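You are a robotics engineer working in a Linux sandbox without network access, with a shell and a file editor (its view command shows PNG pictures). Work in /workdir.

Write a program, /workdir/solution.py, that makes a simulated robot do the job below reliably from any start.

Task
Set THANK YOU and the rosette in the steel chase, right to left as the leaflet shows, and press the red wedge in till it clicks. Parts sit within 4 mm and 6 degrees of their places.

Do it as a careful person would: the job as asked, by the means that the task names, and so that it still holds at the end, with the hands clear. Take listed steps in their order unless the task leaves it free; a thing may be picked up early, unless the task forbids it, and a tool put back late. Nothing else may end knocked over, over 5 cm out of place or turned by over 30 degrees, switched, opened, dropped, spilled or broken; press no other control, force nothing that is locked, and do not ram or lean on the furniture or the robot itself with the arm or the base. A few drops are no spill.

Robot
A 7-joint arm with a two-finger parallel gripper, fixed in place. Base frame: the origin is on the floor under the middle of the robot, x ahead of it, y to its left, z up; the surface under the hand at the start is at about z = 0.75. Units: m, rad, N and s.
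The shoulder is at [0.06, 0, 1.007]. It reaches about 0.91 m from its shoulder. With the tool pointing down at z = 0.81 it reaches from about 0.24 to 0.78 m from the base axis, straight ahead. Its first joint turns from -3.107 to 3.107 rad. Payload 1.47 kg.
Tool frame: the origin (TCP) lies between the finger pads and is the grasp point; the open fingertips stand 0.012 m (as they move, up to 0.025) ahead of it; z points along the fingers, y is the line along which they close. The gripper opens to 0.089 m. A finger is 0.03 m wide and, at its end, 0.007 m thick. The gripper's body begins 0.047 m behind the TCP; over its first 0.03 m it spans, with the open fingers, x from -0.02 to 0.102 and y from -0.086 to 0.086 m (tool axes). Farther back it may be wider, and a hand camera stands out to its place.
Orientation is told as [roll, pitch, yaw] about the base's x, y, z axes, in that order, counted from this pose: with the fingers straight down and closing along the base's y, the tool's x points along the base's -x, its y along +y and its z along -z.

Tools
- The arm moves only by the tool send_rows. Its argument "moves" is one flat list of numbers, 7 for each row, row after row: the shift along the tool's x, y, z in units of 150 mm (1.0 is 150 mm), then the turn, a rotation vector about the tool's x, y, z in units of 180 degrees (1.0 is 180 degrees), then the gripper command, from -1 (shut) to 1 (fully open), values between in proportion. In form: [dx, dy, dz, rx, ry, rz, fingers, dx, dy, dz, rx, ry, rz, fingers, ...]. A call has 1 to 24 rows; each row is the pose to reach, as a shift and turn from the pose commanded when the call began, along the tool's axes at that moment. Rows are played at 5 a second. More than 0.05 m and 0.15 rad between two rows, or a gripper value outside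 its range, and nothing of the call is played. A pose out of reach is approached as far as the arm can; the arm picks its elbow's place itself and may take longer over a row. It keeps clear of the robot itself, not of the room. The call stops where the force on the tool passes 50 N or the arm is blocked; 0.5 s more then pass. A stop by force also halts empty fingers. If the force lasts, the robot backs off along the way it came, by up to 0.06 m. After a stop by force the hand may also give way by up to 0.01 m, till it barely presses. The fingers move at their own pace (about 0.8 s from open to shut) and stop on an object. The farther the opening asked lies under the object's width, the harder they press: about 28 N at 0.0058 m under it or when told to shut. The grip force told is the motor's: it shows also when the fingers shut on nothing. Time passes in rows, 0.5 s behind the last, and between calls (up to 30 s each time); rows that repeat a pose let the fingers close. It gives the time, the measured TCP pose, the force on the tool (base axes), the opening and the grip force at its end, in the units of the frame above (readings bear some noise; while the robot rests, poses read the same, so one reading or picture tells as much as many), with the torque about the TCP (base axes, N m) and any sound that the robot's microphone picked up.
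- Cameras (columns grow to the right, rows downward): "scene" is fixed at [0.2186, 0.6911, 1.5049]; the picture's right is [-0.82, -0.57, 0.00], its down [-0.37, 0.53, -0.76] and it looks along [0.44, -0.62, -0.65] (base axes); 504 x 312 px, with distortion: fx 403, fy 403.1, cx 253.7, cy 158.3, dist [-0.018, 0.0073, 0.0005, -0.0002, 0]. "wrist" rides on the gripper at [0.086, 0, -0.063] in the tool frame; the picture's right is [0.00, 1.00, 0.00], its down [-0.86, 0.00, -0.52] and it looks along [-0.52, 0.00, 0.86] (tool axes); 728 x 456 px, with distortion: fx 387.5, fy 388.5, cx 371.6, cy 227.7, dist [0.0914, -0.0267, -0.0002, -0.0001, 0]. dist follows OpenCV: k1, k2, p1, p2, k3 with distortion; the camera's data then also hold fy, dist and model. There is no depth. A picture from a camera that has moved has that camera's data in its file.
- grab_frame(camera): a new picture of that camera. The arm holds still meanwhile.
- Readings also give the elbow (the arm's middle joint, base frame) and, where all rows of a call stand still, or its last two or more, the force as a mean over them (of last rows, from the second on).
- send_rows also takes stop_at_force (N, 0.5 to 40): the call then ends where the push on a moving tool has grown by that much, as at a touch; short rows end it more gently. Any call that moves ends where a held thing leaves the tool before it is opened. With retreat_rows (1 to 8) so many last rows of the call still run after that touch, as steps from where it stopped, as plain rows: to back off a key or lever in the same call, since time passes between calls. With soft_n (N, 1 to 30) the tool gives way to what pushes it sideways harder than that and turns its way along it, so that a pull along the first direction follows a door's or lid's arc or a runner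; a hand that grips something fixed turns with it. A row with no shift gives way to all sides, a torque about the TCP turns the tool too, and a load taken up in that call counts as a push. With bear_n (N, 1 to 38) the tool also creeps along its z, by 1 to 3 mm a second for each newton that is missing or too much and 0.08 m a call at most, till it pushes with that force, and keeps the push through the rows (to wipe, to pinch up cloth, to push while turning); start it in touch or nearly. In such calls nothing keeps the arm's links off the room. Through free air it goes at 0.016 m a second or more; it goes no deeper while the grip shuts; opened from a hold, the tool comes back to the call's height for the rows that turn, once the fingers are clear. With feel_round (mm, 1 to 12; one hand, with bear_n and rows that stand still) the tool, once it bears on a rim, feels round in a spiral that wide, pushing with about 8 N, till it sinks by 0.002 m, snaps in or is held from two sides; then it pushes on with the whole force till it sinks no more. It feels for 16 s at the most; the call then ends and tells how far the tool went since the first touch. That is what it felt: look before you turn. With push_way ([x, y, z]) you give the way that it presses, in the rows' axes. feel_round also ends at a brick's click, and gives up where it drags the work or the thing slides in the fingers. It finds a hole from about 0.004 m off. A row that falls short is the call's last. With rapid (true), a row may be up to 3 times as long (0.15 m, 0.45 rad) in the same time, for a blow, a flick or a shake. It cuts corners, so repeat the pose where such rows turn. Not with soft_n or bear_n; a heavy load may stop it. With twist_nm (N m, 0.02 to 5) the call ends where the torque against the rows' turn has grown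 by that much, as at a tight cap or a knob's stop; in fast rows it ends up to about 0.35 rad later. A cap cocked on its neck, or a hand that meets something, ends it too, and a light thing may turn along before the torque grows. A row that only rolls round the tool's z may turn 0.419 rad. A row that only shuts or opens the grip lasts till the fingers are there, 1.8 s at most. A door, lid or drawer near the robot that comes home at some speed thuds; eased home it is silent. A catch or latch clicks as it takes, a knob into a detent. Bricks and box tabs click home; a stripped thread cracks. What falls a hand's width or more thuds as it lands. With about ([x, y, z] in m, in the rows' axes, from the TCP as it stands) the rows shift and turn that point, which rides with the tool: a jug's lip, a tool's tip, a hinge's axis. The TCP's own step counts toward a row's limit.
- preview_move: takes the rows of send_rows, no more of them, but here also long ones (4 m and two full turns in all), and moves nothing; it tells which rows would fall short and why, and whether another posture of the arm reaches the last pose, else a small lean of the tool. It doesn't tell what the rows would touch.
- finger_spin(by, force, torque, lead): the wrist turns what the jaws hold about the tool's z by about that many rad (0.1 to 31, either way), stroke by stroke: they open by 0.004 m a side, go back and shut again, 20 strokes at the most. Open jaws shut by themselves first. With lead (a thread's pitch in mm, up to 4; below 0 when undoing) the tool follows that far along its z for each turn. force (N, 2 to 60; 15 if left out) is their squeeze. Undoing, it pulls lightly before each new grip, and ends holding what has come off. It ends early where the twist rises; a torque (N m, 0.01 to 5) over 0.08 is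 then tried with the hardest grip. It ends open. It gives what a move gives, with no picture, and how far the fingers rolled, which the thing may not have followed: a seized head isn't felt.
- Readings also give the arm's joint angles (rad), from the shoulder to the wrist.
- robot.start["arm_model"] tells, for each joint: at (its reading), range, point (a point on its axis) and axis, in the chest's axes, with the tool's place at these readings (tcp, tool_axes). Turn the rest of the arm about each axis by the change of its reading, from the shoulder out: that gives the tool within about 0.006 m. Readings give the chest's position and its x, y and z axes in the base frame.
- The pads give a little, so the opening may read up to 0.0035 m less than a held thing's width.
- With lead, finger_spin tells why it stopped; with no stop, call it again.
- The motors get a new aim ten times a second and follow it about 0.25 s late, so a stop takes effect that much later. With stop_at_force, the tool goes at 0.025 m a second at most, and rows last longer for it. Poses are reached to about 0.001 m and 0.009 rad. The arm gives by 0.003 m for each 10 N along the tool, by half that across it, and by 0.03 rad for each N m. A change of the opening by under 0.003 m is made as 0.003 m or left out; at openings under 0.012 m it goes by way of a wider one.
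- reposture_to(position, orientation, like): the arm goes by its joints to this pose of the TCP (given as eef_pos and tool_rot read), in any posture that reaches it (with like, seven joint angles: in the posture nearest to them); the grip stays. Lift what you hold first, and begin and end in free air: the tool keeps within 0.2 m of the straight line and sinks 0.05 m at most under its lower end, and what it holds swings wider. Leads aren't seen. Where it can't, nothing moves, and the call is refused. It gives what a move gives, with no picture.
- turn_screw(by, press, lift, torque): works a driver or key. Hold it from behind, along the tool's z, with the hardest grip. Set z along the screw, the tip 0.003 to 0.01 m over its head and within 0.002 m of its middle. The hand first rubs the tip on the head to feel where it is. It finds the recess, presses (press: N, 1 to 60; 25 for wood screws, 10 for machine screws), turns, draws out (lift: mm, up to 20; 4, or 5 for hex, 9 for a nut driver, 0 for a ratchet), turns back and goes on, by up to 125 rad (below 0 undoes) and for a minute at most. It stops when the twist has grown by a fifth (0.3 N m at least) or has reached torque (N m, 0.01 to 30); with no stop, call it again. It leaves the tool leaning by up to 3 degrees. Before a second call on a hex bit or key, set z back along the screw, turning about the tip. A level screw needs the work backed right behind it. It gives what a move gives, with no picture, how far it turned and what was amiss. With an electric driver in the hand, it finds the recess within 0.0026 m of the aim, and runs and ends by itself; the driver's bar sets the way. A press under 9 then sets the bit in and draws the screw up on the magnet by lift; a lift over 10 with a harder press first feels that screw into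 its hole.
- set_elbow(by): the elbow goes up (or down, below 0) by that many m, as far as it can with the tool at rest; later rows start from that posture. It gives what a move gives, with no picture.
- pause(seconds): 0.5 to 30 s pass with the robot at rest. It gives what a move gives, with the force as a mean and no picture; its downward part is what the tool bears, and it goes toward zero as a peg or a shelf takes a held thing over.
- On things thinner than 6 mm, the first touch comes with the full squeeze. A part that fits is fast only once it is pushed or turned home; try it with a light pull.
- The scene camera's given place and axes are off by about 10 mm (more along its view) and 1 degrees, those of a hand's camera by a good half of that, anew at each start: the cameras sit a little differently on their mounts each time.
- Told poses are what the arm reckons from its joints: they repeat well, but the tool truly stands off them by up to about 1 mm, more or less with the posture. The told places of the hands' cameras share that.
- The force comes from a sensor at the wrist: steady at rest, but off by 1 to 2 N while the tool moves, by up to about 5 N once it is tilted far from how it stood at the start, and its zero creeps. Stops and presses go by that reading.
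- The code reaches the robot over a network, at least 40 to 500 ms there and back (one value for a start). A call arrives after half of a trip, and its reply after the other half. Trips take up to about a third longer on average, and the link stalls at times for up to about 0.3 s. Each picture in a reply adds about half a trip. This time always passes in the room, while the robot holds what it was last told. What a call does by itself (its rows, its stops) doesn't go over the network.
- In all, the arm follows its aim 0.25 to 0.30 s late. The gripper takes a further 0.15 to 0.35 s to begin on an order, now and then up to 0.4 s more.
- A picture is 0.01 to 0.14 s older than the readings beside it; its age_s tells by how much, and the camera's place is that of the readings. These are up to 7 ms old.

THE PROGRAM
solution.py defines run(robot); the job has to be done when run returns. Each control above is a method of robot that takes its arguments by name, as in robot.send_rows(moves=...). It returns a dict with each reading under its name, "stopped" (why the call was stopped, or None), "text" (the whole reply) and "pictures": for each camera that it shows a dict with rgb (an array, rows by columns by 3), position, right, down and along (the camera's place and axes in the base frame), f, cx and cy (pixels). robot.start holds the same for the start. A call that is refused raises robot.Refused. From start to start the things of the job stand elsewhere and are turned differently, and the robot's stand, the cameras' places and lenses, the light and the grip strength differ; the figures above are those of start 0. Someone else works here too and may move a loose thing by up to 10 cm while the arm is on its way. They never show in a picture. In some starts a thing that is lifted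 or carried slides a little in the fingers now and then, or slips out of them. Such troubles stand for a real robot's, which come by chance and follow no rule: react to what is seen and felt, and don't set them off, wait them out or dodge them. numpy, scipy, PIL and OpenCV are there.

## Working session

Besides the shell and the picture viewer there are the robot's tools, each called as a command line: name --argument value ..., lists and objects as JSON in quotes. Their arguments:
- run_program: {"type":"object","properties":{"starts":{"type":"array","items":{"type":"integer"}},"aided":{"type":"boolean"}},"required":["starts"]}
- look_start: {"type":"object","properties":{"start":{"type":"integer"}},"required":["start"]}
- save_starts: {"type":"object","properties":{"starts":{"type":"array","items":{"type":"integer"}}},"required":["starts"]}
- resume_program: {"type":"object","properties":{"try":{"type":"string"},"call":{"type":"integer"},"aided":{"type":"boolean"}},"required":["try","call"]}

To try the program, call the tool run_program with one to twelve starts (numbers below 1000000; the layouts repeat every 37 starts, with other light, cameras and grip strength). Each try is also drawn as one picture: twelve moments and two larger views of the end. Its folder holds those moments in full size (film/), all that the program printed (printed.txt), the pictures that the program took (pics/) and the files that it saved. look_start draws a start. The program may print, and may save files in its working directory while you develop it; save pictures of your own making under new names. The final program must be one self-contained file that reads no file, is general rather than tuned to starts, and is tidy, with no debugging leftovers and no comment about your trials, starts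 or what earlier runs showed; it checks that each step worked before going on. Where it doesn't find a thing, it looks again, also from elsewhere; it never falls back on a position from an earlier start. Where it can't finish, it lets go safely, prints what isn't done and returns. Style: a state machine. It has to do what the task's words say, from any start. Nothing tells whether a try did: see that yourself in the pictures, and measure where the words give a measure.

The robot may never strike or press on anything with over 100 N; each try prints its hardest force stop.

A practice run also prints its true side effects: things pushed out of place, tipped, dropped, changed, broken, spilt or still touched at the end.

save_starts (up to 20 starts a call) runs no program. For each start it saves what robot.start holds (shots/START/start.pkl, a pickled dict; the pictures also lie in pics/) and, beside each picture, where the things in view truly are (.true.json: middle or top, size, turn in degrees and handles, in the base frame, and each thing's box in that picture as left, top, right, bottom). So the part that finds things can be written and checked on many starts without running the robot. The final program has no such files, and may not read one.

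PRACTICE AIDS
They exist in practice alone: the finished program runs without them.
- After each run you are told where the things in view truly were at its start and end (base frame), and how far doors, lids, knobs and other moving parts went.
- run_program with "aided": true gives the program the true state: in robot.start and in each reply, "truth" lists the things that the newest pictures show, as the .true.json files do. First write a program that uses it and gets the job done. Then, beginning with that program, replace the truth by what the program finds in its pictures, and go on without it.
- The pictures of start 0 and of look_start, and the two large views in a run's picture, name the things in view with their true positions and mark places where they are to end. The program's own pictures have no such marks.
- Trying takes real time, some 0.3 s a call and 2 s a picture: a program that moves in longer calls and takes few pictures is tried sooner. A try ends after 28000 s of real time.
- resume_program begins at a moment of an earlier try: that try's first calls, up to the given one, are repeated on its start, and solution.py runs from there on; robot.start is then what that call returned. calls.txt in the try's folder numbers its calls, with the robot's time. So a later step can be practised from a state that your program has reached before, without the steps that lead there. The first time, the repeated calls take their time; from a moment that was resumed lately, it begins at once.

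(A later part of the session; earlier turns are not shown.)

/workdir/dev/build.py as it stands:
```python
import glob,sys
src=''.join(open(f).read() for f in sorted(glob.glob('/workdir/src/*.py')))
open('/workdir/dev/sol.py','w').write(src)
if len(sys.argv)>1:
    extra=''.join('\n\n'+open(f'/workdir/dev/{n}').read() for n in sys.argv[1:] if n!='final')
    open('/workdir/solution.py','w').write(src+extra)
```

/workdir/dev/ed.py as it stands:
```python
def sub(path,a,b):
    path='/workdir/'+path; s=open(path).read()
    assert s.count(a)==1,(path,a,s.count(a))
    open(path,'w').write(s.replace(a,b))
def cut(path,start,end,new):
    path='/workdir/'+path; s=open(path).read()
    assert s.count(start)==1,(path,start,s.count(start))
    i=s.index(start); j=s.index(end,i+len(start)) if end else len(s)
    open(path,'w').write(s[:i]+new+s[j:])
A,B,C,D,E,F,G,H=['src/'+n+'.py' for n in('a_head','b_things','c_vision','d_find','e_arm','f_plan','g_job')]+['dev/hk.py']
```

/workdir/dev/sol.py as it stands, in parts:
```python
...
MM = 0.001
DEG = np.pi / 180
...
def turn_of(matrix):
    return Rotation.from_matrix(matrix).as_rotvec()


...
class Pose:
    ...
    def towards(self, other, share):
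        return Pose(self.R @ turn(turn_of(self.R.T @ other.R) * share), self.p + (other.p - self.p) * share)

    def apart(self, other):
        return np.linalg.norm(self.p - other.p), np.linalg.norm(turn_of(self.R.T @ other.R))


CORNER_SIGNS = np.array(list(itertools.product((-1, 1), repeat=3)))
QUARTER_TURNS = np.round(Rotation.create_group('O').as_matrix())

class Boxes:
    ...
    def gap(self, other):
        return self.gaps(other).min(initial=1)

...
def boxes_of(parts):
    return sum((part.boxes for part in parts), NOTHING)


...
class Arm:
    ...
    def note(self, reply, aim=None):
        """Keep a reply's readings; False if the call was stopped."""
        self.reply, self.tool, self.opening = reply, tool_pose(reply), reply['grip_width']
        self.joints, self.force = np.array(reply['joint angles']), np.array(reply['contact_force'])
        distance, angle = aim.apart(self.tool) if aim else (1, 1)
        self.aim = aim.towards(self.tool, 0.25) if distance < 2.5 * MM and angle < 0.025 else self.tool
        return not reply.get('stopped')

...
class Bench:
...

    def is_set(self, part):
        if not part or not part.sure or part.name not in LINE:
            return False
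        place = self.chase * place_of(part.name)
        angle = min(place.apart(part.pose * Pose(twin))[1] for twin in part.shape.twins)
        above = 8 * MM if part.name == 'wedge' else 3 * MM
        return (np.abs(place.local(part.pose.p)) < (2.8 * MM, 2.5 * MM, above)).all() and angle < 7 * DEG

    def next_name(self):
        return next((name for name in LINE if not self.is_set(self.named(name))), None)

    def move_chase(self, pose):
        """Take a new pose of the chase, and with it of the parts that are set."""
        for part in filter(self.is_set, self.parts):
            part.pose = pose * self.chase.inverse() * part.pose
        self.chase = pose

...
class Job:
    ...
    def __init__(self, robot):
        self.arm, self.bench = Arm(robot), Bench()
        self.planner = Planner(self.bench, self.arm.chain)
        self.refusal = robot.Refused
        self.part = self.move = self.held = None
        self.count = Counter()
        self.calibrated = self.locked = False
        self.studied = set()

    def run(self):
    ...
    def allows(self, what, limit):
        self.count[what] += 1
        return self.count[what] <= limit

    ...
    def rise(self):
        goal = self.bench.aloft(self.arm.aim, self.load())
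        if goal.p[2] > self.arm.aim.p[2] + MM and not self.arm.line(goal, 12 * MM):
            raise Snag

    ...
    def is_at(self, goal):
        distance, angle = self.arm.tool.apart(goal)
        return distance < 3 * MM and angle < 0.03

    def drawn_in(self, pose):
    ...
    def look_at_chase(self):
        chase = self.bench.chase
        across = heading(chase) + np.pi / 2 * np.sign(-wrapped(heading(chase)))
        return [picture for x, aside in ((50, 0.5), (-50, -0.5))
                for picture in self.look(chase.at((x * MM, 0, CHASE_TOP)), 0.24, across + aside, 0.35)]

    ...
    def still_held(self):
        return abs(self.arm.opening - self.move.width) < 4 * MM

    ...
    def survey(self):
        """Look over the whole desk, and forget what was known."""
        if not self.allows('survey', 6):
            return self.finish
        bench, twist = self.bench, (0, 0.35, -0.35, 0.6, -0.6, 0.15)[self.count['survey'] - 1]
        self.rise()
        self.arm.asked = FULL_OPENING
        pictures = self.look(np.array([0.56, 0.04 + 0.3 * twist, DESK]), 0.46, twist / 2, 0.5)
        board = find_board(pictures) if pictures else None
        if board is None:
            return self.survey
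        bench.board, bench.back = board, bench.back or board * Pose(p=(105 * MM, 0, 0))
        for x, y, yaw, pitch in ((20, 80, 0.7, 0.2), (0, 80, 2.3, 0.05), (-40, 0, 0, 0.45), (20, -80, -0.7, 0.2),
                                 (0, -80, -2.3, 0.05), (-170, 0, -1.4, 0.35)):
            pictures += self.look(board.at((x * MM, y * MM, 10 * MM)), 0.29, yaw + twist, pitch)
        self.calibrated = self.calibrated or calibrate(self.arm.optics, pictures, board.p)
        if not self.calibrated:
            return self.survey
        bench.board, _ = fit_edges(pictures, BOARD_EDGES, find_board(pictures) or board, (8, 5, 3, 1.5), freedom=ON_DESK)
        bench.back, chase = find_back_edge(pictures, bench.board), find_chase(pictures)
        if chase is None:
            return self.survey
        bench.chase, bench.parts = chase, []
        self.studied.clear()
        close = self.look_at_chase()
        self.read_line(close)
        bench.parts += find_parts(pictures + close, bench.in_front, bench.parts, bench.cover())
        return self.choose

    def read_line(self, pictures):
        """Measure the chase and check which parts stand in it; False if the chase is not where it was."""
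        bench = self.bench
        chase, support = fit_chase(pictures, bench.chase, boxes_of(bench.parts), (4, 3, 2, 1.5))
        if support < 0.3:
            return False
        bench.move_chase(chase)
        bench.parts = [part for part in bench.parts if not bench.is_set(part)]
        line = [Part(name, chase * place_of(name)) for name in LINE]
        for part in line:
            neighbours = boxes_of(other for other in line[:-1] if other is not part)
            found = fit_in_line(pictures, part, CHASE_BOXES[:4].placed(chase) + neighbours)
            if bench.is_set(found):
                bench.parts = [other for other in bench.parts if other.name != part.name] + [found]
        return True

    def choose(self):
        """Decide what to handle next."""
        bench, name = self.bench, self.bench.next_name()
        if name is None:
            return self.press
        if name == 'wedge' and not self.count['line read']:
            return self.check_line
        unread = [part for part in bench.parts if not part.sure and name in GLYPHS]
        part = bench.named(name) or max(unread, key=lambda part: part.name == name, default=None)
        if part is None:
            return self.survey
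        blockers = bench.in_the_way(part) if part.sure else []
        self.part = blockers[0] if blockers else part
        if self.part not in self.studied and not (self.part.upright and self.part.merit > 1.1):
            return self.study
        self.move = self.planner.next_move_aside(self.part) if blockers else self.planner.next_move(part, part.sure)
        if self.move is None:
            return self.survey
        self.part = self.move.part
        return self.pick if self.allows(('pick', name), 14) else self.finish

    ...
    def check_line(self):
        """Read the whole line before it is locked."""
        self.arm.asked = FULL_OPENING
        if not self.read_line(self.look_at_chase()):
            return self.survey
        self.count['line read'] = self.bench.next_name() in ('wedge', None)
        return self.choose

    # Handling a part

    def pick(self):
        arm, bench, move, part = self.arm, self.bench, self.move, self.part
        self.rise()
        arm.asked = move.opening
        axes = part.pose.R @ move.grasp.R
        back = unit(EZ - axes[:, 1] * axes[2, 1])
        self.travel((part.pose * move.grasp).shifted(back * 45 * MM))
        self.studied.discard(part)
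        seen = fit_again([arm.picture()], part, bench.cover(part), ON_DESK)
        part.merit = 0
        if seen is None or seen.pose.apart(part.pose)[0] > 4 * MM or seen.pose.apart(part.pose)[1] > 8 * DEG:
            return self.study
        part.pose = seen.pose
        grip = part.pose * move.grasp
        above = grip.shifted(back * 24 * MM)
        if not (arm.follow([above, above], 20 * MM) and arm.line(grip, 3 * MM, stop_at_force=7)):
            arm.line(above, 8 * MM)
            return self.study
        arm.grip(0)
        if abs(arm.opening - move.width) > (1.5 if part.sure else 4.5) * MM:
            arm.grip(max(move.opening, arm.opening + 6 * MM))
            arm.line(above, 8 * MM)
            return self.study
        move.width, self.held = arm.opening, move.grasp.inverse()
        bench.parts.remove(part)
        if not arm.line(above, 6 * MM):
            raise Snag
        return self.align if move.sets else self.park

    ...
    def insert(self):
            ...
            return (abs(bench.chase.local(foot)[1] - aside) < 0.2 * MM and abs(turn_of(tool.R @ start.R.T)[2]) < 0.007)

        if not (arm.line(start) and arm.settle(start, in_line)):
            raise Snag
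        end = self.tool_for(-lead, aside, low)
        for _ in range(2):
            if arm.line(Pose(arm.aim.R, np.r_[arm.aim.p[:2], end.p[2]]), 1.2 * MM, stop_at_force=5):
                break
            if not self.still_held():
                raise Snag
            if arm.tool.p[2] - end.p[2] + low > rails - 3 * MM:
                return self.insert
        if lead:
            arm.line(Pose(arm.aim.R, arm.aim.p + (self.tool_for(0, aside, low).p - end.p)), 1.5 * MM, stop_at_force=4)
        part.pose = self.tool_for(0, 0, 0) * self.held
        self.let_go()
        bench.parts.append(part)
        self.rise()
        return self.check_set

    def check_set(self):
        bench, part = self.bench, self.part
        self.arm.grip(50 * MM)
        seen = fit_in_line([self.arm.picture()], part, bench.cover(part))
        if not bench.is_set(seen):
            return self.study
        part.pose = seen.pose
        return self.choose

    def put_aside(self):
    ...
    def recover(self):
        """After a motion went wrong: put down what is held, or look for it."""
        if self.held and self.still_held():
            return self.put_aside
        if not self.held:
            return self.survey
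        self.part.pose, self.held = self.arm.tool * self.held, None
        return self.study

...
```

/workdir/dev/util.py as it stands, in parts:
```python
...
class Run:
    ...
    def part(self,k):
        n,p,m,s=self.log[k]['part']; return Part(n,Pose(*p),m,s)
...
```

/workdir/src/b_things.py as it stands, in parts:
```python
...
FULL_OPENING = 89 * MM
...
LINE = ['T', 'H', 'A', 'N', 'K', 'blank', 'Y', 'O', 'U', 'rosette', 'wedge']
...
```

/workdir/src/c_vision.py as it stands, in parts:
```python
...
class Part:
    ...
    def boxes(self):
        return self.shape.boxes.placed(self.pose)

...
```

```bash
cd /workdir/dev; cat > e2.py <<'EOF'
from ed import *
sub(G,"""        self.calibrated = self.locked = False
        self.studied = set()
""","""        self.calibrated = self.line_checked = self.locked = False
        self.studied, self.unconfirmed = set(), None
""")
sub(G,"""        if not self.allows('survey', 6):
            return self.finish
        bench, twist = self.bench, (0, 0.35, -0.35, 0.6, -0.6, 0.15)[self.count['survey'] - 1]
""","""        bench, twist = self.bench, next(self.twists)
        if not self.allows(('survey', bench.next_name()), 6):
            return self.finish
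""")
sub(G,"""        self.count = Counter()
""","""        self.count, self.twists = Counter(), itertools.cycle((0, 0.35, -0.35, 0.6, -0.6, 0.15))
""")
sub(G,"""        bench.move_chase(chase)
        bench.parts = [part for part in bench.parts if not bench.is_set(part)]
""","""        bench.move_chase(chase)
        loose = [part for part in bench.parts if not bench.is_set(part)]
        hidden = [part for part in bench.parts if part not in loose and part.boxes.gap(boxes_of(loose)) < 3 * MM]
        bench.parts, self.line_checked = loose + hidden, True
""")
sub(G,"""        if name is None:
            return self.press
        if name == 'wedge' and not self.count['line read']:
            return self.check_line
""","""        if not self.line_checked:
            return self.check_line
        if name is None:
            return self.press
""")
sub(G,"""        \"\"\"Read the whole line before it is locked.\"\"\"
        self.arm.asked = FULL_OPENING
        if not self.read_line(self.look_at_chase()):
            return self.survey
        self.count['line read'] = self.bench.next_name() in ('wedge', None)
        return self.choose
""","""        \"\"\"Read the whole line: after any mishap, and before it is locked.\"\"\"
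        self.arm.asked = FULL_OPENING
        return self.choose if self.read_line(self.look_at_chase()) else self.survey
""")
sub(G,"""        if seen is None or seen.pose.apart(part.pose)[0] > 4 * MM or seen.pose.apart(part.pose)[1] > 8 * DEG:
            return self.study
        part.pose = seen.pose
""","""        if seen and seen.pose.is_near(part.pose, 4 * MM, 8 * DEG):
            part.pose = seen.pose
        elif not (self.unconfirmed and self.unconfirmed.is_near(part.pose, 1.5 * MM, 3 * DEG)):
            self.unconfirmed = part.pose
            return self.study
""")
sub(G,"""    def pick(self):
""","""    def pick(self):
        \"\"\"Take the part if it shows where expected, or if a second study has found it in the same pose.\"\"\"
""")
sub(A,"""        return np.linalg.norm(self.p - other.p), np.linalg.norm(turn_of(self.R.T @ other.R))
""","""        return np.linalg.norm(self.p - other.p), np.linalg.norm(turn_of(self.R.T @ other.R))

    def is_near(self, other, distance, angle):
        return bool(np.less(self.apart(other), (distance, angle)).all())
""")
sub(G,"""        distance, angle = self.arm.tool.apart(goal)
        return distance < 3 * MM and angle < 0.03
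""","""        return self.arm.tool.is_near(goal, 3 * MM, 0.03)
""")
sub(E,"""        distance, angle = aim.apart(self.tool) if aim else (1, 1)
        self.aim = aim.towards(self.tool, 0.25) if distance < 2.5 * MM and angle < 0.025 else self.tool
""","""        self.aim = aim.towards(self.tool, 0.25) if aim and aim.is_near(self.tool, 2.5 * MM, 0.025) else self.tool
""")
sub(G,"""        if not bench.is_set(seen):
            return self.study
        part.pose = seen.pose
        return self.choose
""","""        self.line_checked = bench.is_set(seen) and part.name != LINE[-2]
        if not bench.is_set(seen):
            return self.study
        part.pose = seen.pose
        return self.choose
""")
sub(G,"""        if not self.still_held():
            raise Snag
        self.rise()
        up =""","""        self.line_checked = False
        if not self.still_held():
            raise Snag
        self.rise()
        up =""")
sub(G,"""        if self.held and self.still_held():
            return self.put_aside
""","""        self.line_checked = False
        if self.held and self.still_held():
            return self.put_aside
""")
sub(F,"and angle < 7 * DEG","and angle < 6 * DEG")
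sub(F,"""    def is_set(self, part):
        if not part or not part.sure or part.name not in LINE:""","""    def is_set(self, part):
        if not (part and part.sure and part.name in LINE):""")
EOF
python3 e2.py; python3 build.py hk.py
```

```text
(no output)
```

run_program --starts '[11,3,4,14,15,16,17,18,20,21,22,23]' --aided true

```text
start 11: the program ran to its end; ended at 718 s after 386 calls; force stops 0; side effects: none; picture: runs/020_start11/film.png
truly, at the start (base frame, m): steel chase middle [0.46, 0.038, 0.757], turned -104.0 degrees; letter t block middle [0.674, -0.096, 0.765], turned -154.0 degrees; letter h block middle [0.69, 0.07, 0.77], turned 95.0 degrees; letter a block middle [0.738, 0.149, 0.765], turned 1.0 degrees; letter n block middle [0.693, -0.052, 0.77], turned -90.0 degrees; letter k block middle [0.693, 0.0, 0.77], turned -90.0 degrees; blank space block middle [0.693, 0.201, 0.756], turned -98.0 degrees; letter y block middle [0.595, 0.159, 0.77], turned 169.0 degrees; letter o block middle [0.584, 0.05, 0.77], turned 115.0 degrees; letter u block middle [0.572, -0.019, 0.77], turned 141.0 degrees; rosette block middle [0.683, 0.14, 0.77], turned 4.0 degrees; locking wedge middle [0.582, -0.093, 0.764], turned -83.0 degrees; letter r block middle [0.637, 0.104, 0.77], turned -90.0 degrees; letter s block middle [0.637, 0.052, 0.77], turned -90.0 degrees; type board middle [0.637, 0.052, 0.755], turned -90.0 degrees; letter e block middle [0.693, 0.104, 0.77], turned -90.0 degrees
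truly, at the end (base frame, m): steel chase middle [0.46, 0.038, 0.757], turned -104.0 degrees; letter t block middle [0.436, -0.061, 0.766], turned -104.0 degrees; letter h block middle [0.44, -0.042, 0.766], turned -104.0 degrees; letter a block middle [0.446, -0.023, 0.766], turned -104.0 degrees; letter n block middle [0.451, -0.002, 0.766], turned 76.0 degrees; letter k block middle [0.455, 0.018, 0.766], turned -104.0 degrees; blank space block middle [0.459, 0.033, 0.764], turned -104.0 degrees; letter y block middle [0.463, 0.049, 0.766], turned -104.0 degrees; letter o block middle [0.468, 0.069, 0.766], turned 76.0 degrees; letter u block middle [0.473, 0.089, 0.766], turned -104.0 degrees; rosette block middle [0.479, 0.111, 0.766], turned -104.0 degrees; locking wedge middle [0.485, 0.136, 0.772], turned -104.0 degrees; letter r block middle [0.637, 0.104, 0.77], turned -90.0 degrees; letter s block middle [0.637, 0.052, 0.77], turned -90.0 degrees; type board middle [0.637, 0.052, 0.755], turned -90.0 degrees; letter e block middle [0.693, 0.104, 0.77], turned -90.0 degrees
truly, parts that move: red ink pad lid turns from 0 (shut) to 125 (open) degrees: -0 at the start, -0 to -0 on the way, -0 at the end; phrase stamp wheel turns from 0 (shut) to 270 (open) degrees: 0 at the start, 0 to 0 on the way, 0 at the end
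t=718 pics=75 cpu=89 survey=1 elbow=1 study=4 pick=17 align=11 insert=11 check_set=11 park=6 press=1 heard snap=1 ALL SET

start 3: the program ran to its end; ended at 696 s after 364 calls; force stops 0; side effects: none; picture: runs/020_start3/film.png
truly, at the start (base frame, m): steel chase middle [0.458, 0.225, 0.757], turned 92.0 degrees; letter t block middle [0.593, 0.091, 0.77], turned -158.0 degrees; letter h block middle [0.698, 0.151, 0.77], turned -87.0 degrees; letter a block middle [0.699, 0.243, 0.77], turned -153.0 degrees; letter n block middle [0.703, 0.047, 0.77], turned -87.0 degrees; letter k block middle [0.701, 0.099, 0.77], turned -87.0 degrees; blank space block middle [0.654, 0.112, 0.768], turned 56.0 degrees; letter y block middle [0.581, 0.249, 0.77], turned -87.0 degrees; letter o block middle [0.637, 0.252, 0.77], turned -87.0 degrees; letter u block middle [0.647, 0.044, 0.77], turned -87.0 degrees; rosette block middle [0.583, 0.197, 0.77], turned -87.0 degrees; locking wedge middle [0.591, 0.041, 0.776], turned -87.0 degrees; invoice middle [0.605, -0.075, 0.75], its own corners [[0.496, -0.007, 0.75], [0.504, -0.154, 0.75], [0.714, -0.144, 0.75], [0.706, 0.004, 0.75]], 100% lying open; rocker blotter middle [0.53, -0.265, 0.778], turned -84.0 degrees; phrase stamp middle [0.63, -0.235, 0.794], turned -95.0 degrees; letter s block middle [0.642, 0.148, 0.77], turned -87.0 degrees
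truly, at the end (base frame, m): steel chase middle [0.458, 0.225, 0.757], turned 92.0 degrees; letter t block middle [0.454, 0.327, 0.766], turned 92.0 degrees; letter h block middle [0.455, 0.308, 0.766], turned 92.0 degrees; letter a block middle [0.456, 0.287, 0.766], turned 92.0 degrees; letter n block middle [0.457, 0.266, 0.766], turned -88.0 degrees; letter k block middle [0.457, 0.246, 0.766], turned 93.0 degrees; blank space block middle [0.458, 0.229, 0.764], turned 93.0 degrees; letter y block middle [0.459, 0.213, 0.766], turned 92.0 degrees; letter o block middle [0.46, 0.193, 0.766], turned -88.0 degrees; letter u block middle [0.46, 0.172, 0.766], turned 92.0 degrees; rosette block middle [0.461, 0.149, 0.766], turned -88.0 degrees; locking wedge middle [0.462, 0.124, 0.772], turned 92.0 degrees; letter r block middle [0.639, 0.2, 0.77], turned -87.0 degrees; letter s block middle [0.643, 0.146, 0.77], turned -90.0 degrees; type board middle [0.642, 0.148, 0.755], turned -87.0 degrees; letter e block middle [0.695, 0.203, 0.77], turned -87.0 degrees
truly, parts that move: phrase stamp wheel turns from 0 (shut) to 270 (open) degrees: 0 at the start, 0 to 0 on the way, 0 at the end; red ink pad lid turns from 0 (shut) to 125 (open) degrees: -0 at the start, -0 to -0 on the way, -0 at the end
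t=696 pics=80 cpu=62 survey=1 elbow=2 pick=14 align=12 exc=1 recover=1 study=4 park=2 insert=11 check_set=11 press=1 heard snap=1 ALL SET

start 4: the program ran to its end; ended at 20 s after 14 calls; force stops 0; side effects: none; picture: runs/020_start4/film.png
truly, at the start (base frame, m): steel chase middle [0.445, 0.086, 0.757], turned -76.0 degrees; letter t block middle [0.637, 0.05, 0.77], turned -90.0 degrees; letter h block middle [0.693, 0.102, 0.77], turned -90.0 degrees; letter a block middle [0.705, 0.19, 0.77], turned -179.0 degrees; letter n block middle [0.693, -0.002, 0.77], turned -90.0 degrees; letter k block middle [0.693, 0.05, 0.77], turned -90.0 degrees; blank space block middle [0.594, 0.169, 0.768], turned 161.0 degrees; letter y block middle [0.683, 0.245, 0.766], turned -12.0 degrees; letter o block middle [0.633, 0.232, 0.77], turned 127.0 degrees; letter u block middle [0.624, -0.026, 0.77], turned 75.0 degrees; rosette block middle [0.575, 0.063, 0.77], turned 141.0 degrees; locking wedge middle [0.581, -0.002, 0.776], turned -90.0 degrees; rocker blotter middle [0.53, -0.315, 0.778], turned -84.0 degrees; phrase stamp middle [0.63, -0.285, 0.794], turned -95.0 degrees; phrase stamp wheel middle [0.63, -0.289, 0.762], turned to 0.0 degrees (shut 0.0, open 270.0); invoice middle [0.605, -0.125, 0.75], its own corners [[0.496, -0.057, 0.75], [0.504, -0.204, 0.75], [0.714, -0.194, 0.75], [0.706, -0.046, 0.75]], 100% lying open
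truly, at the end (base frame, m): steel chase middle [0.445, 0.086, 0.757], turned -76.0 degrees; letter t block middle [0.637, 0.05, 0.77], turned -90.0 degrees; letter h block middle [0.693, 0.102, 0.77], turned -90.0 degrees; letter a block middle [0.705, 0.19, 0.77], turned -179.0 degrees; letter n block middle [0.693, -0.002, 0.77], turned -90.0 degrees; letter k block middle [0.693, 0.05, 0.77], turned -90.0 degrees; blank space block middle [0.594, 0.169, 0.768], turned 161.0 degrees; letter y block middle [0.683, 0.245, 0.766], turned -12.0 degrees; letter o block middle [0.633, 0.232, 0.77], turned 127.0 degrees; letter u block middle [0.624, -0.026, 0.77], turned 75.0 degrees; rosette block middle [0.575, 0.063, 0.77], turned 141.0 degrees; locking wedge middle [0.581, -0.002, 0.776], turned -90.0 degrees; letter s block middle [0.637, 0.102, 0.77], turned -90.0 degrees; letter r block middle [0.637, 0.154, 0.77], turned -90.0 degrees; type board middle [0.637, 0.102, 0.755], turned -90.0 degrees; letter e block middle [0.693, 0.154, 0.77], turned -90.0 degrees
truly, parts that move: phrase stamp wheel turns from 0 (shut) to 270 (open) degrees: 0 at the start, 0 to 0 on the way, 0 at the end; pre-inked stamp top slides from 0 (shut) to 8 (open) mm: -0 at the start, -0 to -0 on the way, -0 at the end
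Not done: not seen set in the chase: T, H, A, N, K, blank, Y, O, U, rosette, wedge.
Not done: the wedge has not clicked home.
t=20 pics=6 cpu=3 survey=7 OFF: T -20.9 177.6 4.4 y-14 t0; H -38.6 244.5 4.4 y-14 t0; A -100.4 277.4 4.4 y-103 t0; N 103.7 219.3 4.4 y-14 t0; K 73.4 231.9 4.4 y-14 t0; blank -49.8 164.7 4.3 y57 t0; Y -85.8 269.4 0.4 y64 t31; O -64.6 217.7 4.4 y23 t0; U 204.3 146.6 4.4 y151 t0; rosette 129.8 120.6 4.4 y37 t0; wedge 218.6 110.7 4.2 y-14 t0

start 14: the program ran to its end; ended at 621 s after 326 calls; force stops 0; side effects: none; picture: runs/020_start14/film.png
truly, at the start (base frame, m): steel chase middle [0.5, -0.02, 0.757], turned 78.0 degrees; letter t block middle [0.624, -0.164, 0.77], turned -119.0 degrees; letter h block middle [0.743, -0.098, 0.77], turned -90.0 degrees; letter a block middle [0.743, 0.006, 0.77], turned -90.0 degrees; letter n block middle [0.743, -0.202, 0.77], turned -90.0 degrees; letter k block middle [0.752, -0.143, 0.77], turned -87.0 degrees; blank space block middle [0.631, -0.098, 0.768], turned -90.0 degrees; letter y block middle [0.736, 0.046, 0.762], turned -87.0 degrees; letter o block middle [0.642, 0.029, 0.77], turned 178.0 degrees; letter u block middle [0.687, -0.202, 0.77], turned -90.0 degrees; rosette block middle [0.631, -0.046, 0.77], turned -90.0 degrees; locking wedge middle [0.645, -0.239, 0.765], turned -91.0 degrees; letter r block middle [0.687, -0.046, 0.77], turned -90.0 degrees; letter s block middle [0.687, -0.098, 0.77], turned -90.0 degrees; type board middle [0.687, -0.098, 0.755], turned -90.0 degrees; letter e block middle [0.743, -0.046, 0.77], turned -90.0 degrees
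truly, at the end (base frame, m): steel chase middle [0.5, -0.02, 0.757], turned 78.0 degrees; letter t block middle [0.521, 0.08, 0.766], turned 79.0 degrees; letter h block middle [0.517, 0.061, 0.766], turned 79.0 degrees; letter a block middle [0.513, 0.041, 0.766], turned 79.0 degrees; letter n block middle [0.509, 0.021, 0.766], turned -102.0 degrees; letter k block middle [0.504, 0.001, 0.766], turned 79.0 degrees; blank space block middle [0.502, -0.015, 0.764], turned -101.0 degrees; letter y block middle [0.498, -0.032, 0.766], turned 79.0 degrees; letter o block middle [0.494, -0.052, 0.766], turned 79.0 degrees; letter u block middle [0.489, -0.072, 0.766], turned 79.0 degrees; rosette block middle [0.485, -0.096, 0.766], turned 78.0 degrees; locking wedge middle [0.48, -0.119, 0.772], turned 78.0 degrees; letter r block middle [0.687, -0.046, 0.77], turned -90.0 degrees; letter s block middle [0.687, -0.098, 0.77], turned -90.0 degrees; type board middle [0.687, -0.098, 0.755], turned -90.0 degrees; letter e block middle [0.743, -0.046, 0.77], turned -90.0 degrees
truly, parts that move: red ink pad lid turns from 0 (shut) to 125 (open) degrees: -0 at the start, -0 to -0 on the way, -0 at the end
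t=621 pics=65 cpu=45 survey=1 elbow=2 pick=12 align=11 insert=12 check_set=11 study=2 park=1 press=1 heard snap=1 ALL SET

start 15: the program ran to its end; ended at 637 s after 359 calls; force stops 0; side effects: none; picture: runs/020_start15/film.png
truly, at the start (base frame, m): steel chase middle [0.45, 0.072, 0.757], turned 105.0 degrees; letter t block middle [0.57, -0.094, 0.765], turned -12.0 degrees; letter h block middle [0.693, 0.052, 0.77], turned -90.0 degrees; letter a block middle [0.72, 0.209, 0.761], turned -86.0 degrees; letter n block middle [0.693, -0.052, 0.77], turned -90.0 degrees; letter k block middle [0.693, 0.0, 0.77], turned -90.0 degrees; blank space block middle [0.575, -0.006, 0.768], turned -109.0 degrees; letter y block middle [0.631, -0.058, 0.77], turned 40.0 degrees; letter o block middle [0.577, 0.062, 0.77], turned 11.0 degrees; letter u block middle [0.68, -0.098, 0.762], turned 25.0 degrees; rosette block middle [0.588, 0.139, 0.77], turned 20.0 degrees; locking wedge middle [0.581, -0.052, 0.776], turned -90.0 degrees; phrase stamp middle [0.63, -0.335, 0.794], turned -95.0 degrees; rocker blotter middle [0.53, -0.365, 0.778], turned -84.0 degrees; invoice middle [0.604, -0.176, 0.75], its own corners [[0.496, -0.107, 0.75], [0.502, -0.255, 0.75], [0.712, -0.246, 0.75], [0.706, -0.098, 0.75]], 100% lying open; phrase stamp wheel middle [0.63, -0.339, 0.762], turned to 0.0 degrees (shut 0.0, open 270.0)
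truly, at the end (base frame, m): steel chase middle [0.45, 0.072, 0.757], turned 105.0 degrees; letter t block middle [0.424, 0.171, 0.766], turned 105.0 degrees; letter h block middle [0.429, 0.152, 0.766], turned 105.0 degrees; letter a block middle [0.435, 0.132, 0.766], turned 105.0 degrees; letter n block middle [0.44, 0.112, 0.766], turned -75.0 degrees; letter k block middle [0.445, 0.092, 0.766], turned 105.0 degrees; blank space block middle [0.449, 0.077, 0.764], turned 105.0 degrees; letter y block middle [0.453, 0.061, 0.766], turned 105.0 degrees; letter o block middle [0.459, 0.042, 0.766], turned -75.0 degrees; letter u block middle [0.463, 0.022, 0.766], turned 105.0 degrees; rosette block middle [0.469, -0.001, 0.766], turned 105.0 degrees; locking wedge middle [0.476, -0.025, 0.772], turned 105.0 degrees; letter s block middle [0.637, 0.052, 0.77], turned -90.0 degrees; type board middle [0.637, 0.052, 0.755], turned -90.0 degrees; letter r block middle [0.637, 0.104, 0.77], turned -90.0 degrees; letter e block middle [0.693, 0.104, 0.77], turned -90.0 degrees
truly, parts that move: phrase stamp wheel turns from 0 (shut) to 270 (open) degrees: 0 at the start, 0 to 0 on the way, 0 at the end; red ink pad lid turns from 0 (shut) to 125 (open) degrees: -0 at the start, -0 to -0 on the way, -0 at the end
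t=637 pics=74 cpu=62 survey=1 study=4 pick=13 align=11 insert=14 check_set=11 park=2 slid=1 press=1 heard snap=1 ALL SET

start 16: the program ran to its end; ended at 790 s after 385 calls; force stops 0; side effects: none; picture: runs/020_start16/film.png
truly, at the start (base frame, m): steel chase middle [0.5, 0.068, 0.757], turned 103.0 degrees; letter t block middle [0.687, 0.0, 0.77], turned -90.0 degrees; letter h block middle [0.743, 0.052, 0.77], turned -90.0 degrees; letter a block middle [0.743, 0.156, 0.77], turned -90.0 degrees; letter n block middle [0.743, -0.052, 0.77], turned -90.0 degrees; letter k block middle [0.743, 0.0, 0.77], turned -90.0 degrees; blank space block middle [0.674, 0.146, 0.768], turned 146.0 degrees; letter y block middle [0.633, 0.213, 0.76], turned 92.0 degrees; letter o block middle [0.679, 0.198, 0.766], turned -150.0 degrees; letter u block middle [0.625, -0.007, 0.77], turned 85.0 degrees; rosette block middle [0.631, 0.104, 0.77], turned -90.0 degrees; locking wedge middle [0.646, -0.081, 0.768], turned -82.0 degrees; letter s block middle [0.687, 0.052, 0.77], turned -90.0 degrees; letter r block middle [0.687, 0.104, 0.77], turned -90.0 degrees; type board middle [0.687, 0.052, 0.755], turned -90.0 degrees; invoice middle [0.655, -0.175, 0.75], its own corners [[0.546, -0.107, 0.75], [0.554, -0.255, 0.75], [0.764, -0.244, 0.75], [0.756, -0.096, 0.75]], 100% lying open
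truly, at the end (base frame, m): steel chase middle [0.5, 0.068, 0.757], turned 103.0 degrees; letter t block middle [0.476, 0.167, 0.766], turned 103.0 degrees; letter h block middle [0.481, 0.149, 0.766], turned 103.0 degrees; letter a block middle [0.485, 0.129, 0.766], turned 103.0 degrees; letter n block middle [0.49, 0.109, 0.766], turned -77.0 degrees; letter k block middle [0.495, 0.089, 0.766], turned 103.0 degrees; blank space block middle [0.498, 0.074, 0.764], turned -77.0 degrees; letter y block middle [0.502, 0.058, 0.766], turned 104.0 degrees; letter o block middle [0.507, 0.037, 0.766], turned -77.0 degrees; letter u block middle [0.512, 0.017, 0.766], turned 103.0 degrees; rosette block middle [0.517, -0.006, 0.766], turned -77.0 degrees; locking wedge middle [0.522, -0.03, 0.772], turned -77.0 degrees; letter s block middle [0.687, 0.052, 0.77], turned -90.0 degrees; type board middle [0.687, 0.052, 0.755], turned -90.0 degrees; letter r block middle [0.687, 0.104, 0.77], turned -90.0 degrees; letter e block middle [0.743, 0.104, 0.77], turned -90.0 degrees
truly, parts that move: red ink pad lid turns from 0 (shut) to 125 (open) degrees: -0 at the start, -0 to -0 on the way, -0 at the end; phrase stamp wheel turns from 0 (shut) to 270 (open) degrees: 0 at the start, 0 to 0 on the way, 0 at the end
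t=790 pics=84 cpu=74 survey=1 elbow=3 pick=15 align=12 insert=11 check_set=11 slid=1 study=6 park=3 exc=1 recover=1 press=1 heard snap=1 ALL SET

start 17: the program ran to its end; ended at 688 s after 351 calls; force stops 0; side effects: none; picture: runs/020_start17/film.png
truly, at the start (base frame, m): steel chase middle [0.474, 0.042, 0.757], turned -88.0 degrees; letter t block middle [0.567, 0.087, 0.77], turned 179.0 degrees; letter h block middle [0.693, 0.052, 0.77], turned -90.0 degrees; letter a block middle [0.693, 0.156, 0.77], turned -90.0 degrees; letter n block middle [0.717, -0.108, 0.76], turned -156.0 degrees; letter k block middle [0.693, 0.0, 0.77], turned -90.0 degrees; blank space block middle [0.581, 0.052, 0.768], turned -90.0 degrees; letter y block middle [0.575, 0.132, 0.77], turned 151.0 degrees; letter o block middle [0.637, 0.156, 0.77], turned -90.0 degrees; letter u block middle [0.637, -0.031, 0.77], turned -31.0 degrees; rosette block middle [0.642, 0.2, 0.766], turned -34.0 degrees; locking wedge middle [0.575, -0.034, 0.768], turned -67.0 degrees; stamped sheet middle [0.672, 0.31, 0.75], its own corners [[0.524, 0.416, 0.75], [0.523, 0.206, 0.75], [0.82, 0.204, 0.75], [0.821, 0.414, 0.75]], 100% lying open; letter r block middle [0.637, 0.104, 0.77], turned -90.0 degrees
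truly, at the end (base frame, m): steel chase middle [0.474, 0.042, 0.757], turned -88.0 degrees; letter t block middle [0.476, -0.06, 0.766], turned -88.0 degrees; letter h block middle [0.476, -0.041, 0.766], turned -88.0 degrees; letter a block middle [0.475, -0.02, 0.766], turned -88.0 degrees; letter n block middle [0.474, 0.0, 0.766], turned 92.0 degrees; letter k block middle [0.474, 0.02, 0.766], turned -88.0 degrees; blank space block middle [0.474, 0.036, 0.764], turned -88.0 degrees; letter y block middle [0.473, 0.052, 0.766], turned -88.0 degrees; letter o block middle [0.473, 0.074, 0.766], turned -89.0 degrees; letter u block middle [0.472, 0.095, 0.766], turned -89.0 degrees; rosette block middle [0.471, 0.118, 0.766], turned -89.0 degrees; locking wedge middle [0.471, 0.143, 0.772], turned -89.0 degrees; letter r block middle [0.637, 0.104, 0.77], turned -90.0 degrees; letter s block middle [0.637, 0.052, 0.77], turned -90.0 degrees; type board middle [0.637, 0.052, 0.755], turned -90.0 degrees; letter e block middle [0.693, 0.104, 0.77], turned -90.0 degrees
truly, parts that move: red ink pad lid turns from 0 (shut) to 125 (open) degrees: -0 at the start, -0 to -0 on the way, -0 at the end; pre-inked stamp top slides from 0 (shut) to 8 (open) mm: -0 at the start, -0 to -0 on the way, -0 at the end; phrase stamp wheel turns from 0 (shut) to 270 (open) degrees: 0 at the start, 0 to 0 on the way, 0 at the end
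t=688 pics=73 cpu=63 survey=1 pick=14 align=11 insert=12 check_set=11 study=4 park=3 press=1 heard snap=1 ALL SET

start 18: the program ran to its end; ended at 590 s after 317 calls; force stops 0; side effects: none; picture: runs/020_start18/film.png
truly, at the start (base frame, m): steel chase middle [0.447, 0.137, 0.757], turned 77.0 degrees; letter t block middle [0.619, 0.299, 0.765], turned 152.0 degrees; letter h block middle [0.693, 0.152, 0.77], turned -90.0 degrees; letter a block middle [0.693, 0.256, 0.77], turned -90.0 degrees; letter n block middle [0.693, 0.048, 0.77], turned -90.0 degrees; letter k block middle [0.693, 0.1, 0.77], turned -90.0 degrees; blank space block middle [0.642, 0.05, 0.768], turned 149.0 degrees; letter y block middle [0.581, 0.256, 0.77], turned -90.0 degrees; letter o block middle [0.685, -0.003, 0.762], turned -176.0 degrees; letter u block middle [0.591, 0.032, 0.77], turned -137.0 degrees; rosette block middle [0.631, 0.247, 0.77], turned 133.0 degrees; locking wedge middle [0.572, 0.08, 0.768], turned 76.0 degrees; invoice middle [0.603, -0.081, 0.75], its own corners [[0.497, -0.008, 0.75], [0.499, -0.156, 0.75], [0.709, -0.154, 0.75], [0.707, -0.006, 0.75]], 100% lying open; phrase stamp middle [0.63, -0.235, 0.794], turned -95.0 degrees; rocker blotter middle [0.53, -0.265, 0.778], turned -84.0 degrees; phrase stamp wheel middle [0.63, -0.239, 0.762], turned to 0.0 degrees (shut 0.0, open 270.0)
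truly, at the end (base frame, m): steel chase middle [0.447, 0.137, 0.757], turned 77.0 degrees; letter t block middle [0.471, 0.236, 0.766], turned 77.0 degrees; letter h block middle [0.467, 0.218, 0.766], turned 77.0 degrees; letter a block middle [0.461, 0.198, 0.766], turned 77.0 degrees; letter n block middle [0.457, 0.178, 0.766], turned -103.0 degrees; letter k block middle [0.452, 0.158, 0.766], turned 77.0 degrees; blank space block middle [0.448, 0.143, 0.764], turned -103.0 degrees; letter y block middle [0.444, 0.127, 0.766], turned 77.0 degrees; letter o block middle [0.44, 0.107, 0.766], turned 76.0 degrees; letter u block middle [0.435, 0.087, 0.766], turned 76.0 degrees; rosette block middle [0.429, 0.063, 0.766], turned -104.0 degrees; locking wedge middle [0.424, 0.039, 0.772], turned 77.0 degrees; letter s block middle [0.637, 0.152, 0.77], turned -90.0 degrees; type board middle [0.637, 0.152, 0.755], turned -90.0 degrees; letter r block middle [0.637, 0.204, 0.77], turned -90.0 degrees; invoice middle [0.603, -0.081, 0.75], its own corners [[0.497, -0.008, 0.75], [0.499, -0.156, 0.75], [0.709, -0.154, 0.75], [0.707, -0.006, 0.75]], 100% lying open
truly, parts that move: phrase stamp wheel turns from 0 (shut) to 270 (open) degrees: 0 at the start, 0 to 0 on the way, 0 at the end; red ink pad lid turns from 0 (shut) to 125 (open) degrees: -0 at the start, -0 to -0 on the way, -0 at the end
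t=589 pics=67 cpu=47 survey=1 elbow=1 study=3 pick=12 align=11 insert=11 check_set=11 park=1 press=1 heard snap=1 ALL SET

start 20: the program ran to its end; ended at 623 s after 333 calls; force stops 0; side effects: none; picture: runs/020_start20/film.png
truly, at the start (base frame, m): steel chase middle [0.476, 0.127, 0.757], turned 90.0 degrees; letter t block middle [0.642, 0.038, 0.77], turned 11.0 degrees; letter h block middle [0.693, 0.102, 0.77], turned -90.0 degrees; letter a block middle [0.701, 0.194, 0.77], turned -54.0 degrees; letter n block middle [0.693, -0.002, 0.77], turned -90.0 degrees; letter k block middle [0.693, 0.05, 0.77], turned -90.0 degrees; blank space block middle [0.581, 0.102, 0.768], turned -90.0 degrees; letter y block middle [0.583, 0.233, 0.77], turned -40.0 degrees; letter o block middle [0.637, 0.206, 0.77], turned -90.0 degrees; letter u block middle [0.629, -0.054, 0.76], turned -85.0 degrees; rosette block middle [0.594, 0.155, 0.77], turned 90.0 degrees; locking wedge middle [0.568, 0.034, 0.768], turned -70.0 degrees; invoice middle [0.605, -0.125, 0.75], its own corners [[0.496, -0.057, 0.75], [0.504, -0.204, 0.75], [0.714, -0.194, 0.75], [0.706, -0.046, 0.75]], 100% lying open; letter s block middle [0.637, 0.102, 0.77], turned -90.0 degrees; type board middle [0.637, 0.102, 0.755], turned -90.0 degrees; letter r block middle [0.637, 0.154, 0.77], turned -90.0 degrees
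truly, at the end (base frame, m): steel chase middle [0.476, 0.128, 0.757], turned 90.0 degrees; letter t block middle [0.476, 0.23, 0.766], turned 90.0 degrees; letter h block middle [0.476, 0.211, 0.766], turned 90.0 degrees; letter a block middle [0.476, 0.19, 0.766], turned 90.0 degrees; letter n block middle [0.475, 0.17, 0.766], turned -90.0 degrees; letter k block middle [0.475, 0.15, 0.766], turned 90.0 degrees; blank space block middle [0.476, 0.134, 0.764], turned -90.0 degrees; letter y block middle [0.475, 0.118, 0.766], turned 90.0 degrees; letter o block middle [0.476, 0.097, 0.766], turned -90.0 degrees; letter u block middle [0.475, 0.075, 0.766], turned 90.0 degrees; rosette block middle [0.476, 0.052, 0.766], turned 90.0 degrees; locking wedge middle [0.475, 0.027, 0.772], turned -90.0 degrees; letter s block middle [0.637, 0.102, 0.77], turned -90.0 degrees; letter r block middle [0.637, 0.154, 0.77], turned -90.0 degrees; type board middle [0.637, 0.102, 0.755], turned -90.0 degrees; letter e block middle [0.693, 0.154, 0.77], turned -90.0 degrees
truly, parts that move: red ink pad lid turns from 0 (shut) to 125 (open) degrees: -0 at the start, -0 to -0 on the way, -0 at the end; phrase stamp wheel turns from 0 (shut) to 270 (open) degrees: 0 at the start, 0 to 0 on the way, 0 at the end
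t=623 pics=69 cpu=54 survey=1 elbow=1 pick=13 align=11 insert=12 check_set=11 study=3 park=2 press=1 heard snap=1 ALL SET

start 21: the program ran to its end; ended at 1016 s after 489 calls; force stops 0; side effects: none; picture: runs/020_start21/film.png
truly, at the start (base frame, m): steel chase middle [0.53, -0.042, 0.757], turned -98.0 degrees; letter t block middle [0.687, -0.1, 0.77], turned -90.0 degrees; letter h block middle [0.743, -0.048, 0.77], turned -90.0 degrees; letter a block middle [0.743, 0.056, 0.77], turned -90.0 degrees; letter n block middle [0.743, -0.152, 0.77], turned -90.0 degrees; letter k block middle [0.743, -0.1, 0.77], turned -90.0 degrees; blank space block middle [0.631, -0.048, 0.768], turned -90.0 degrees; letter y block middle [0.631, 0.056, 0.77], turned -90.0 degrees; letter o block middle [0.687, 0.056, 0.77], turned -90.0 degrees; letter u block middle [0.641, -0.085, 0.77], turned -90.0 degrees; rosette block middle [0.698, -0.206, 0.764], turned -89.0 degrees; locking wedge middle [0.635, -0.19, 0.763], turned -92.0 degrees; stamped sheet middle [0.722, 0.209, 0.75], its own corners [[0.574, 0.315, 0.75], [0.573, 0.105, 0.75], [0.87, 0.104, 0.75], [0.871, 0.314, 0.75]], 100% lying open
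truly, at the end (base frame, m): steel chase middle [0.53, -0.042, 0.757], turned -98.0 degrees; letter t block middle [0.516, -0.143, 0.766], turned -98.0 degrees; letter h block middle [0.518, -0.124, 0.766], turned -98.0 degrees; letter a block middle [0.521, -0.103, 0.766], turned -98.0 degrees; letter n block middle [0.524, -0.083, 0.766], turned 82.0 degrees; letter k block middle [0.527, -0.063, 0.766], turned -98.0 degrees; blank space block middle [0.529, -0.047, 0.764], turned -98.0 degrees; letter y block middle [0.532, -0.031, 0.766], turned -98.0 degrees; letter o block middle [0.534, -0.011, 0.766], turned -98.0 degrees; letter u block middle [0.538, 0.01, 0.766], turned -98.0 degrees; rosette block middle [0.541, 0.033, 0.766], turned 82.0 degrees; locking wedge middle [0.544, 0.058, 0.772], turned -98.0 degrees; letter r block middle [0.687, 0.004, 0.77], turned -90.0 degrees; letter s block middle [0.687, -0.048, 0.77], turned -90.0 degrees; type board middle [0.687, -0.048, 0.755], turned -90.0 degrees; letter e block middle [0.743, 0.004, 0.77], turned -90.0 degrees
truly, parts that move: red ink pad lid turns from 0 (shut) to 125 (open) degrees: -0 at the start, -0 to -0 on the way, -0 at the end; pre-inked stamp top slides from 0 (shut) to 8 (open) mm: -0 at the start, -0 to -0 on the way, -0 at the end; phrase stamp wheel turns from 0 (shut) to 270 (open) degrees: 0 at the start, 0 to 0 on the way, 0 at the end
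t=1016 pics=124 cpu=200 survey=4 pick=17 align=13 insert=11 check_set=11 exc=2 recover=2 study=9 park=4 elbow=1 slid=1 press=1 heard snap=1 ALL SET

start 22: the program ran to its end; ended at 645 s after 353 calls; force stops 0; side effects: none; picture: runs/020_start22/film.png
truly, at the start (base frame, m): steel chase middle [0.45, 0.076, 0.757], turned -107.0 degrees; letter t block middle [0.669, -0.095, 0.762], turned -8.0 degrees; letter h block middle [0.693, 0.052, 0.77], turned -90.0 degrees; letter a block middle [0.695, 0.168, 0.77], turned 20.0 degrees; letter n block middle [0.693, -0.052, 0.77], turned -90.0 degrees; letter k block middle [0.693, 0.0, 0.77], turned -90.0 degrees; blank space block middle [0.577, 0.0, 0.768], turned 157.0 degrees; letter y block middle [0.585, 0.214, 0.76], turned 84.0 degrees; letter o block middle [0.637, 0.156, 0.77], turned -90.0 degrees; letter u block middle [0.634, -0.018, 0.77], turned 22.0 degrees; rosette block middle [0.583, 0.078, 0.77], turned 81.0 degrees; locking wedge middle [0.576, -0.102, 0.76], turned 71.0 degrees; letter r block middle [0.637, 0.104, 0.77], turned -90.0 degrees; letter s block middle [0.637, 0.052, 0.77], turned -90.0 degrees; type board middle [0.637, 0.052, 0.755], turned -90.0 degrees; letter e block middle [0.693, 0.104, 0.77], turned -90.0 degrees
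truly, at the end (base frame, m): steel chase middle [0.45, 0.076, 0.757], turned -107.0 degrees; letter t block middle [0.42, -0.022, 0.766], turned -107.0 degrees; letter h block middle [0.426, -0.003, 0.766], turned -107.0 degrees; letter a block middle [0.432, 0.016, 0.766], turned -107.0 degrees; letter n block middle [0.438, 0.036, 0.766], turned 73.0 degrees; letter k block middle [0.444, 0.055, 0.766], turned -107.0 degrees; blank space block middle [0.449, 0.07, 0.764], turned -107.0 degrees; letter y block middle [0.453, 0.085, 0.766], turned -107.0 degrees; letter o block middle [0.46, 0.105, 0.766], turned 72.0 degrees; letter u block middle [0.466, 0.125, 0.766], turned -107.0 degrees; rosette block middle [0.473, 0.147, 0.766], turned 72.0 degrees; locking wedge middle [0.481, 0.172, 0.772], turned -107.0 degrees; letter r block middle [0.637, 0.104, 0.77], turned -90.0 degrees; letter s block middle [0.637, 0.052, 0.77], turned -90.0 degrees; type board middle [0.637, 0.052, 0.755], turned -90.0 degrees; letter e block middle [0.693, 0.104, 0.77], turned -90.0 degrees
truly, parts that move: red ink pad lid turns from 0 (shut) to 125 (open) degrees: -0 at the start, -0 to -0 on the way, -0 at the end
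t=645 pics=71 cpu=60 survey=1 elbow=2 pick=13 align=11 insert=14 check_set=11 study=3 slid=5 park=2 press=1 heard snap=1 ALL SET

start 23: the program ran to its end; ended at 634 s after 345 calls; force stops 0; side effects: none; picture: runs/020_start23/film.png
truly, at the start (base frame, m): steel chase middle [0.499, 0.082, 0.757], turned -76.0 degrees; letter t block middle [0.675, -0.019, 0.771], turned 180.0 degrees; letter h block middle [0.749, 0.043, 0.77], turned -91.0 degrees; letter a block middle [0.75, 0.165, 0.77], turned 169.0 degrees; letter n block middle [0.747, -0.061, 0.77], turned -91.0 degrees; letter k block middle [0.748, -0.009, 0.77], turned -91.0 degrees; blank space block middle [0.645, -0.072, 0.768], turned 12.0 degrees; letter y block middle [0.639, 0.148, 0.77], turned -91.0 degrees; letter o block middle [0.694, 0.147, 0.77], turned -91.0 degrees; letter u block middle [0.625, -0.002, 0.77], turned 162.0 degrees; rosette block middle [0.647, 0.048, 0.77], turned 2.0 degrees; locking wedge middle [0.71, -0.1, 0.765], turned -84.0 degrees; letter r block middle [0.694, 0.096, 0.77], turned -91.0 degrees; letter s block middle [0.693, 0.044, 0.77], turned -91.0 degrees; stamped sheet middle [0.722, 0.309, 0.75], its own corners [[0.574, 0.415, 0.75], [0.573, 0.205, 0.75], [0.87, 0.204, 0.75], [0.871, 0.414, 0.75]], 100% lying open; type board middle [0.693, 0.044, 0.755], turned -91.0 degrees
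truly, at the end (base frame, m): steel chase middle [0.499, 0.082, 0.757], turned -76.0 degrees; letter t block middle [0.524, -0.017, 0.766], turned -76.0 degrees; letter h block middle [0.519, 0.001, 0.766], turned -76.0 degrees; letter a block middle [0.514, 0.021, 0.766], turned -76.0 degrees; letter n block middle [0.509, 0.041, 0.766], turned -76.0 degrees; letter k block middle [0.505, 0.06, 0.766], turned -76.0 degrees; blank space block middle [0.501, 0.076, 0.764], turned -76.0 degrees; letter y block middle [0.497, 0.091, 0.766], turned -76.0 degrees; letter o block middle [0.492, 0.111, 0.766], turned -76.0 degrees; letter u block middle [0.486, 0.131, 0.766], turned -76.0 degrees; rosette block middle [0.481, 0.155, 0.766], turned -76.0 degrees; locking wedge middle [0.475, 0.179, 0.772], turned -76.0 degrees; letter r block middle [0.694, 0.096, 0.77], turned -91.0 degrees; letter s block middle [0.693, 0.044, 0.77], turned -91.0 degrees; type board middle [0.693, 0.044, 0.755], turned -91.0 degrees; letter e block middle [0.75, 0.095, 0.77], turned -91.0 degrees
truly, parts that move: red ink pad lid turns from 0 (shut) to 125 (open) degrees: -0 at the start, -0 to -0 on the way, -0 at the end; phrase stamp wheel turns from 0 (shut) to 270 (open) degrees: 0 at the start, 0 to 0 on the way, 0 at the end
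t=634 pics=80 cpu=65 survey=2 study=4 pick=14 align=11 insert=11 check_set=11 slid=2 exc=1 recover=1 park=2 press=1 heard snap=1 ALL SET
```

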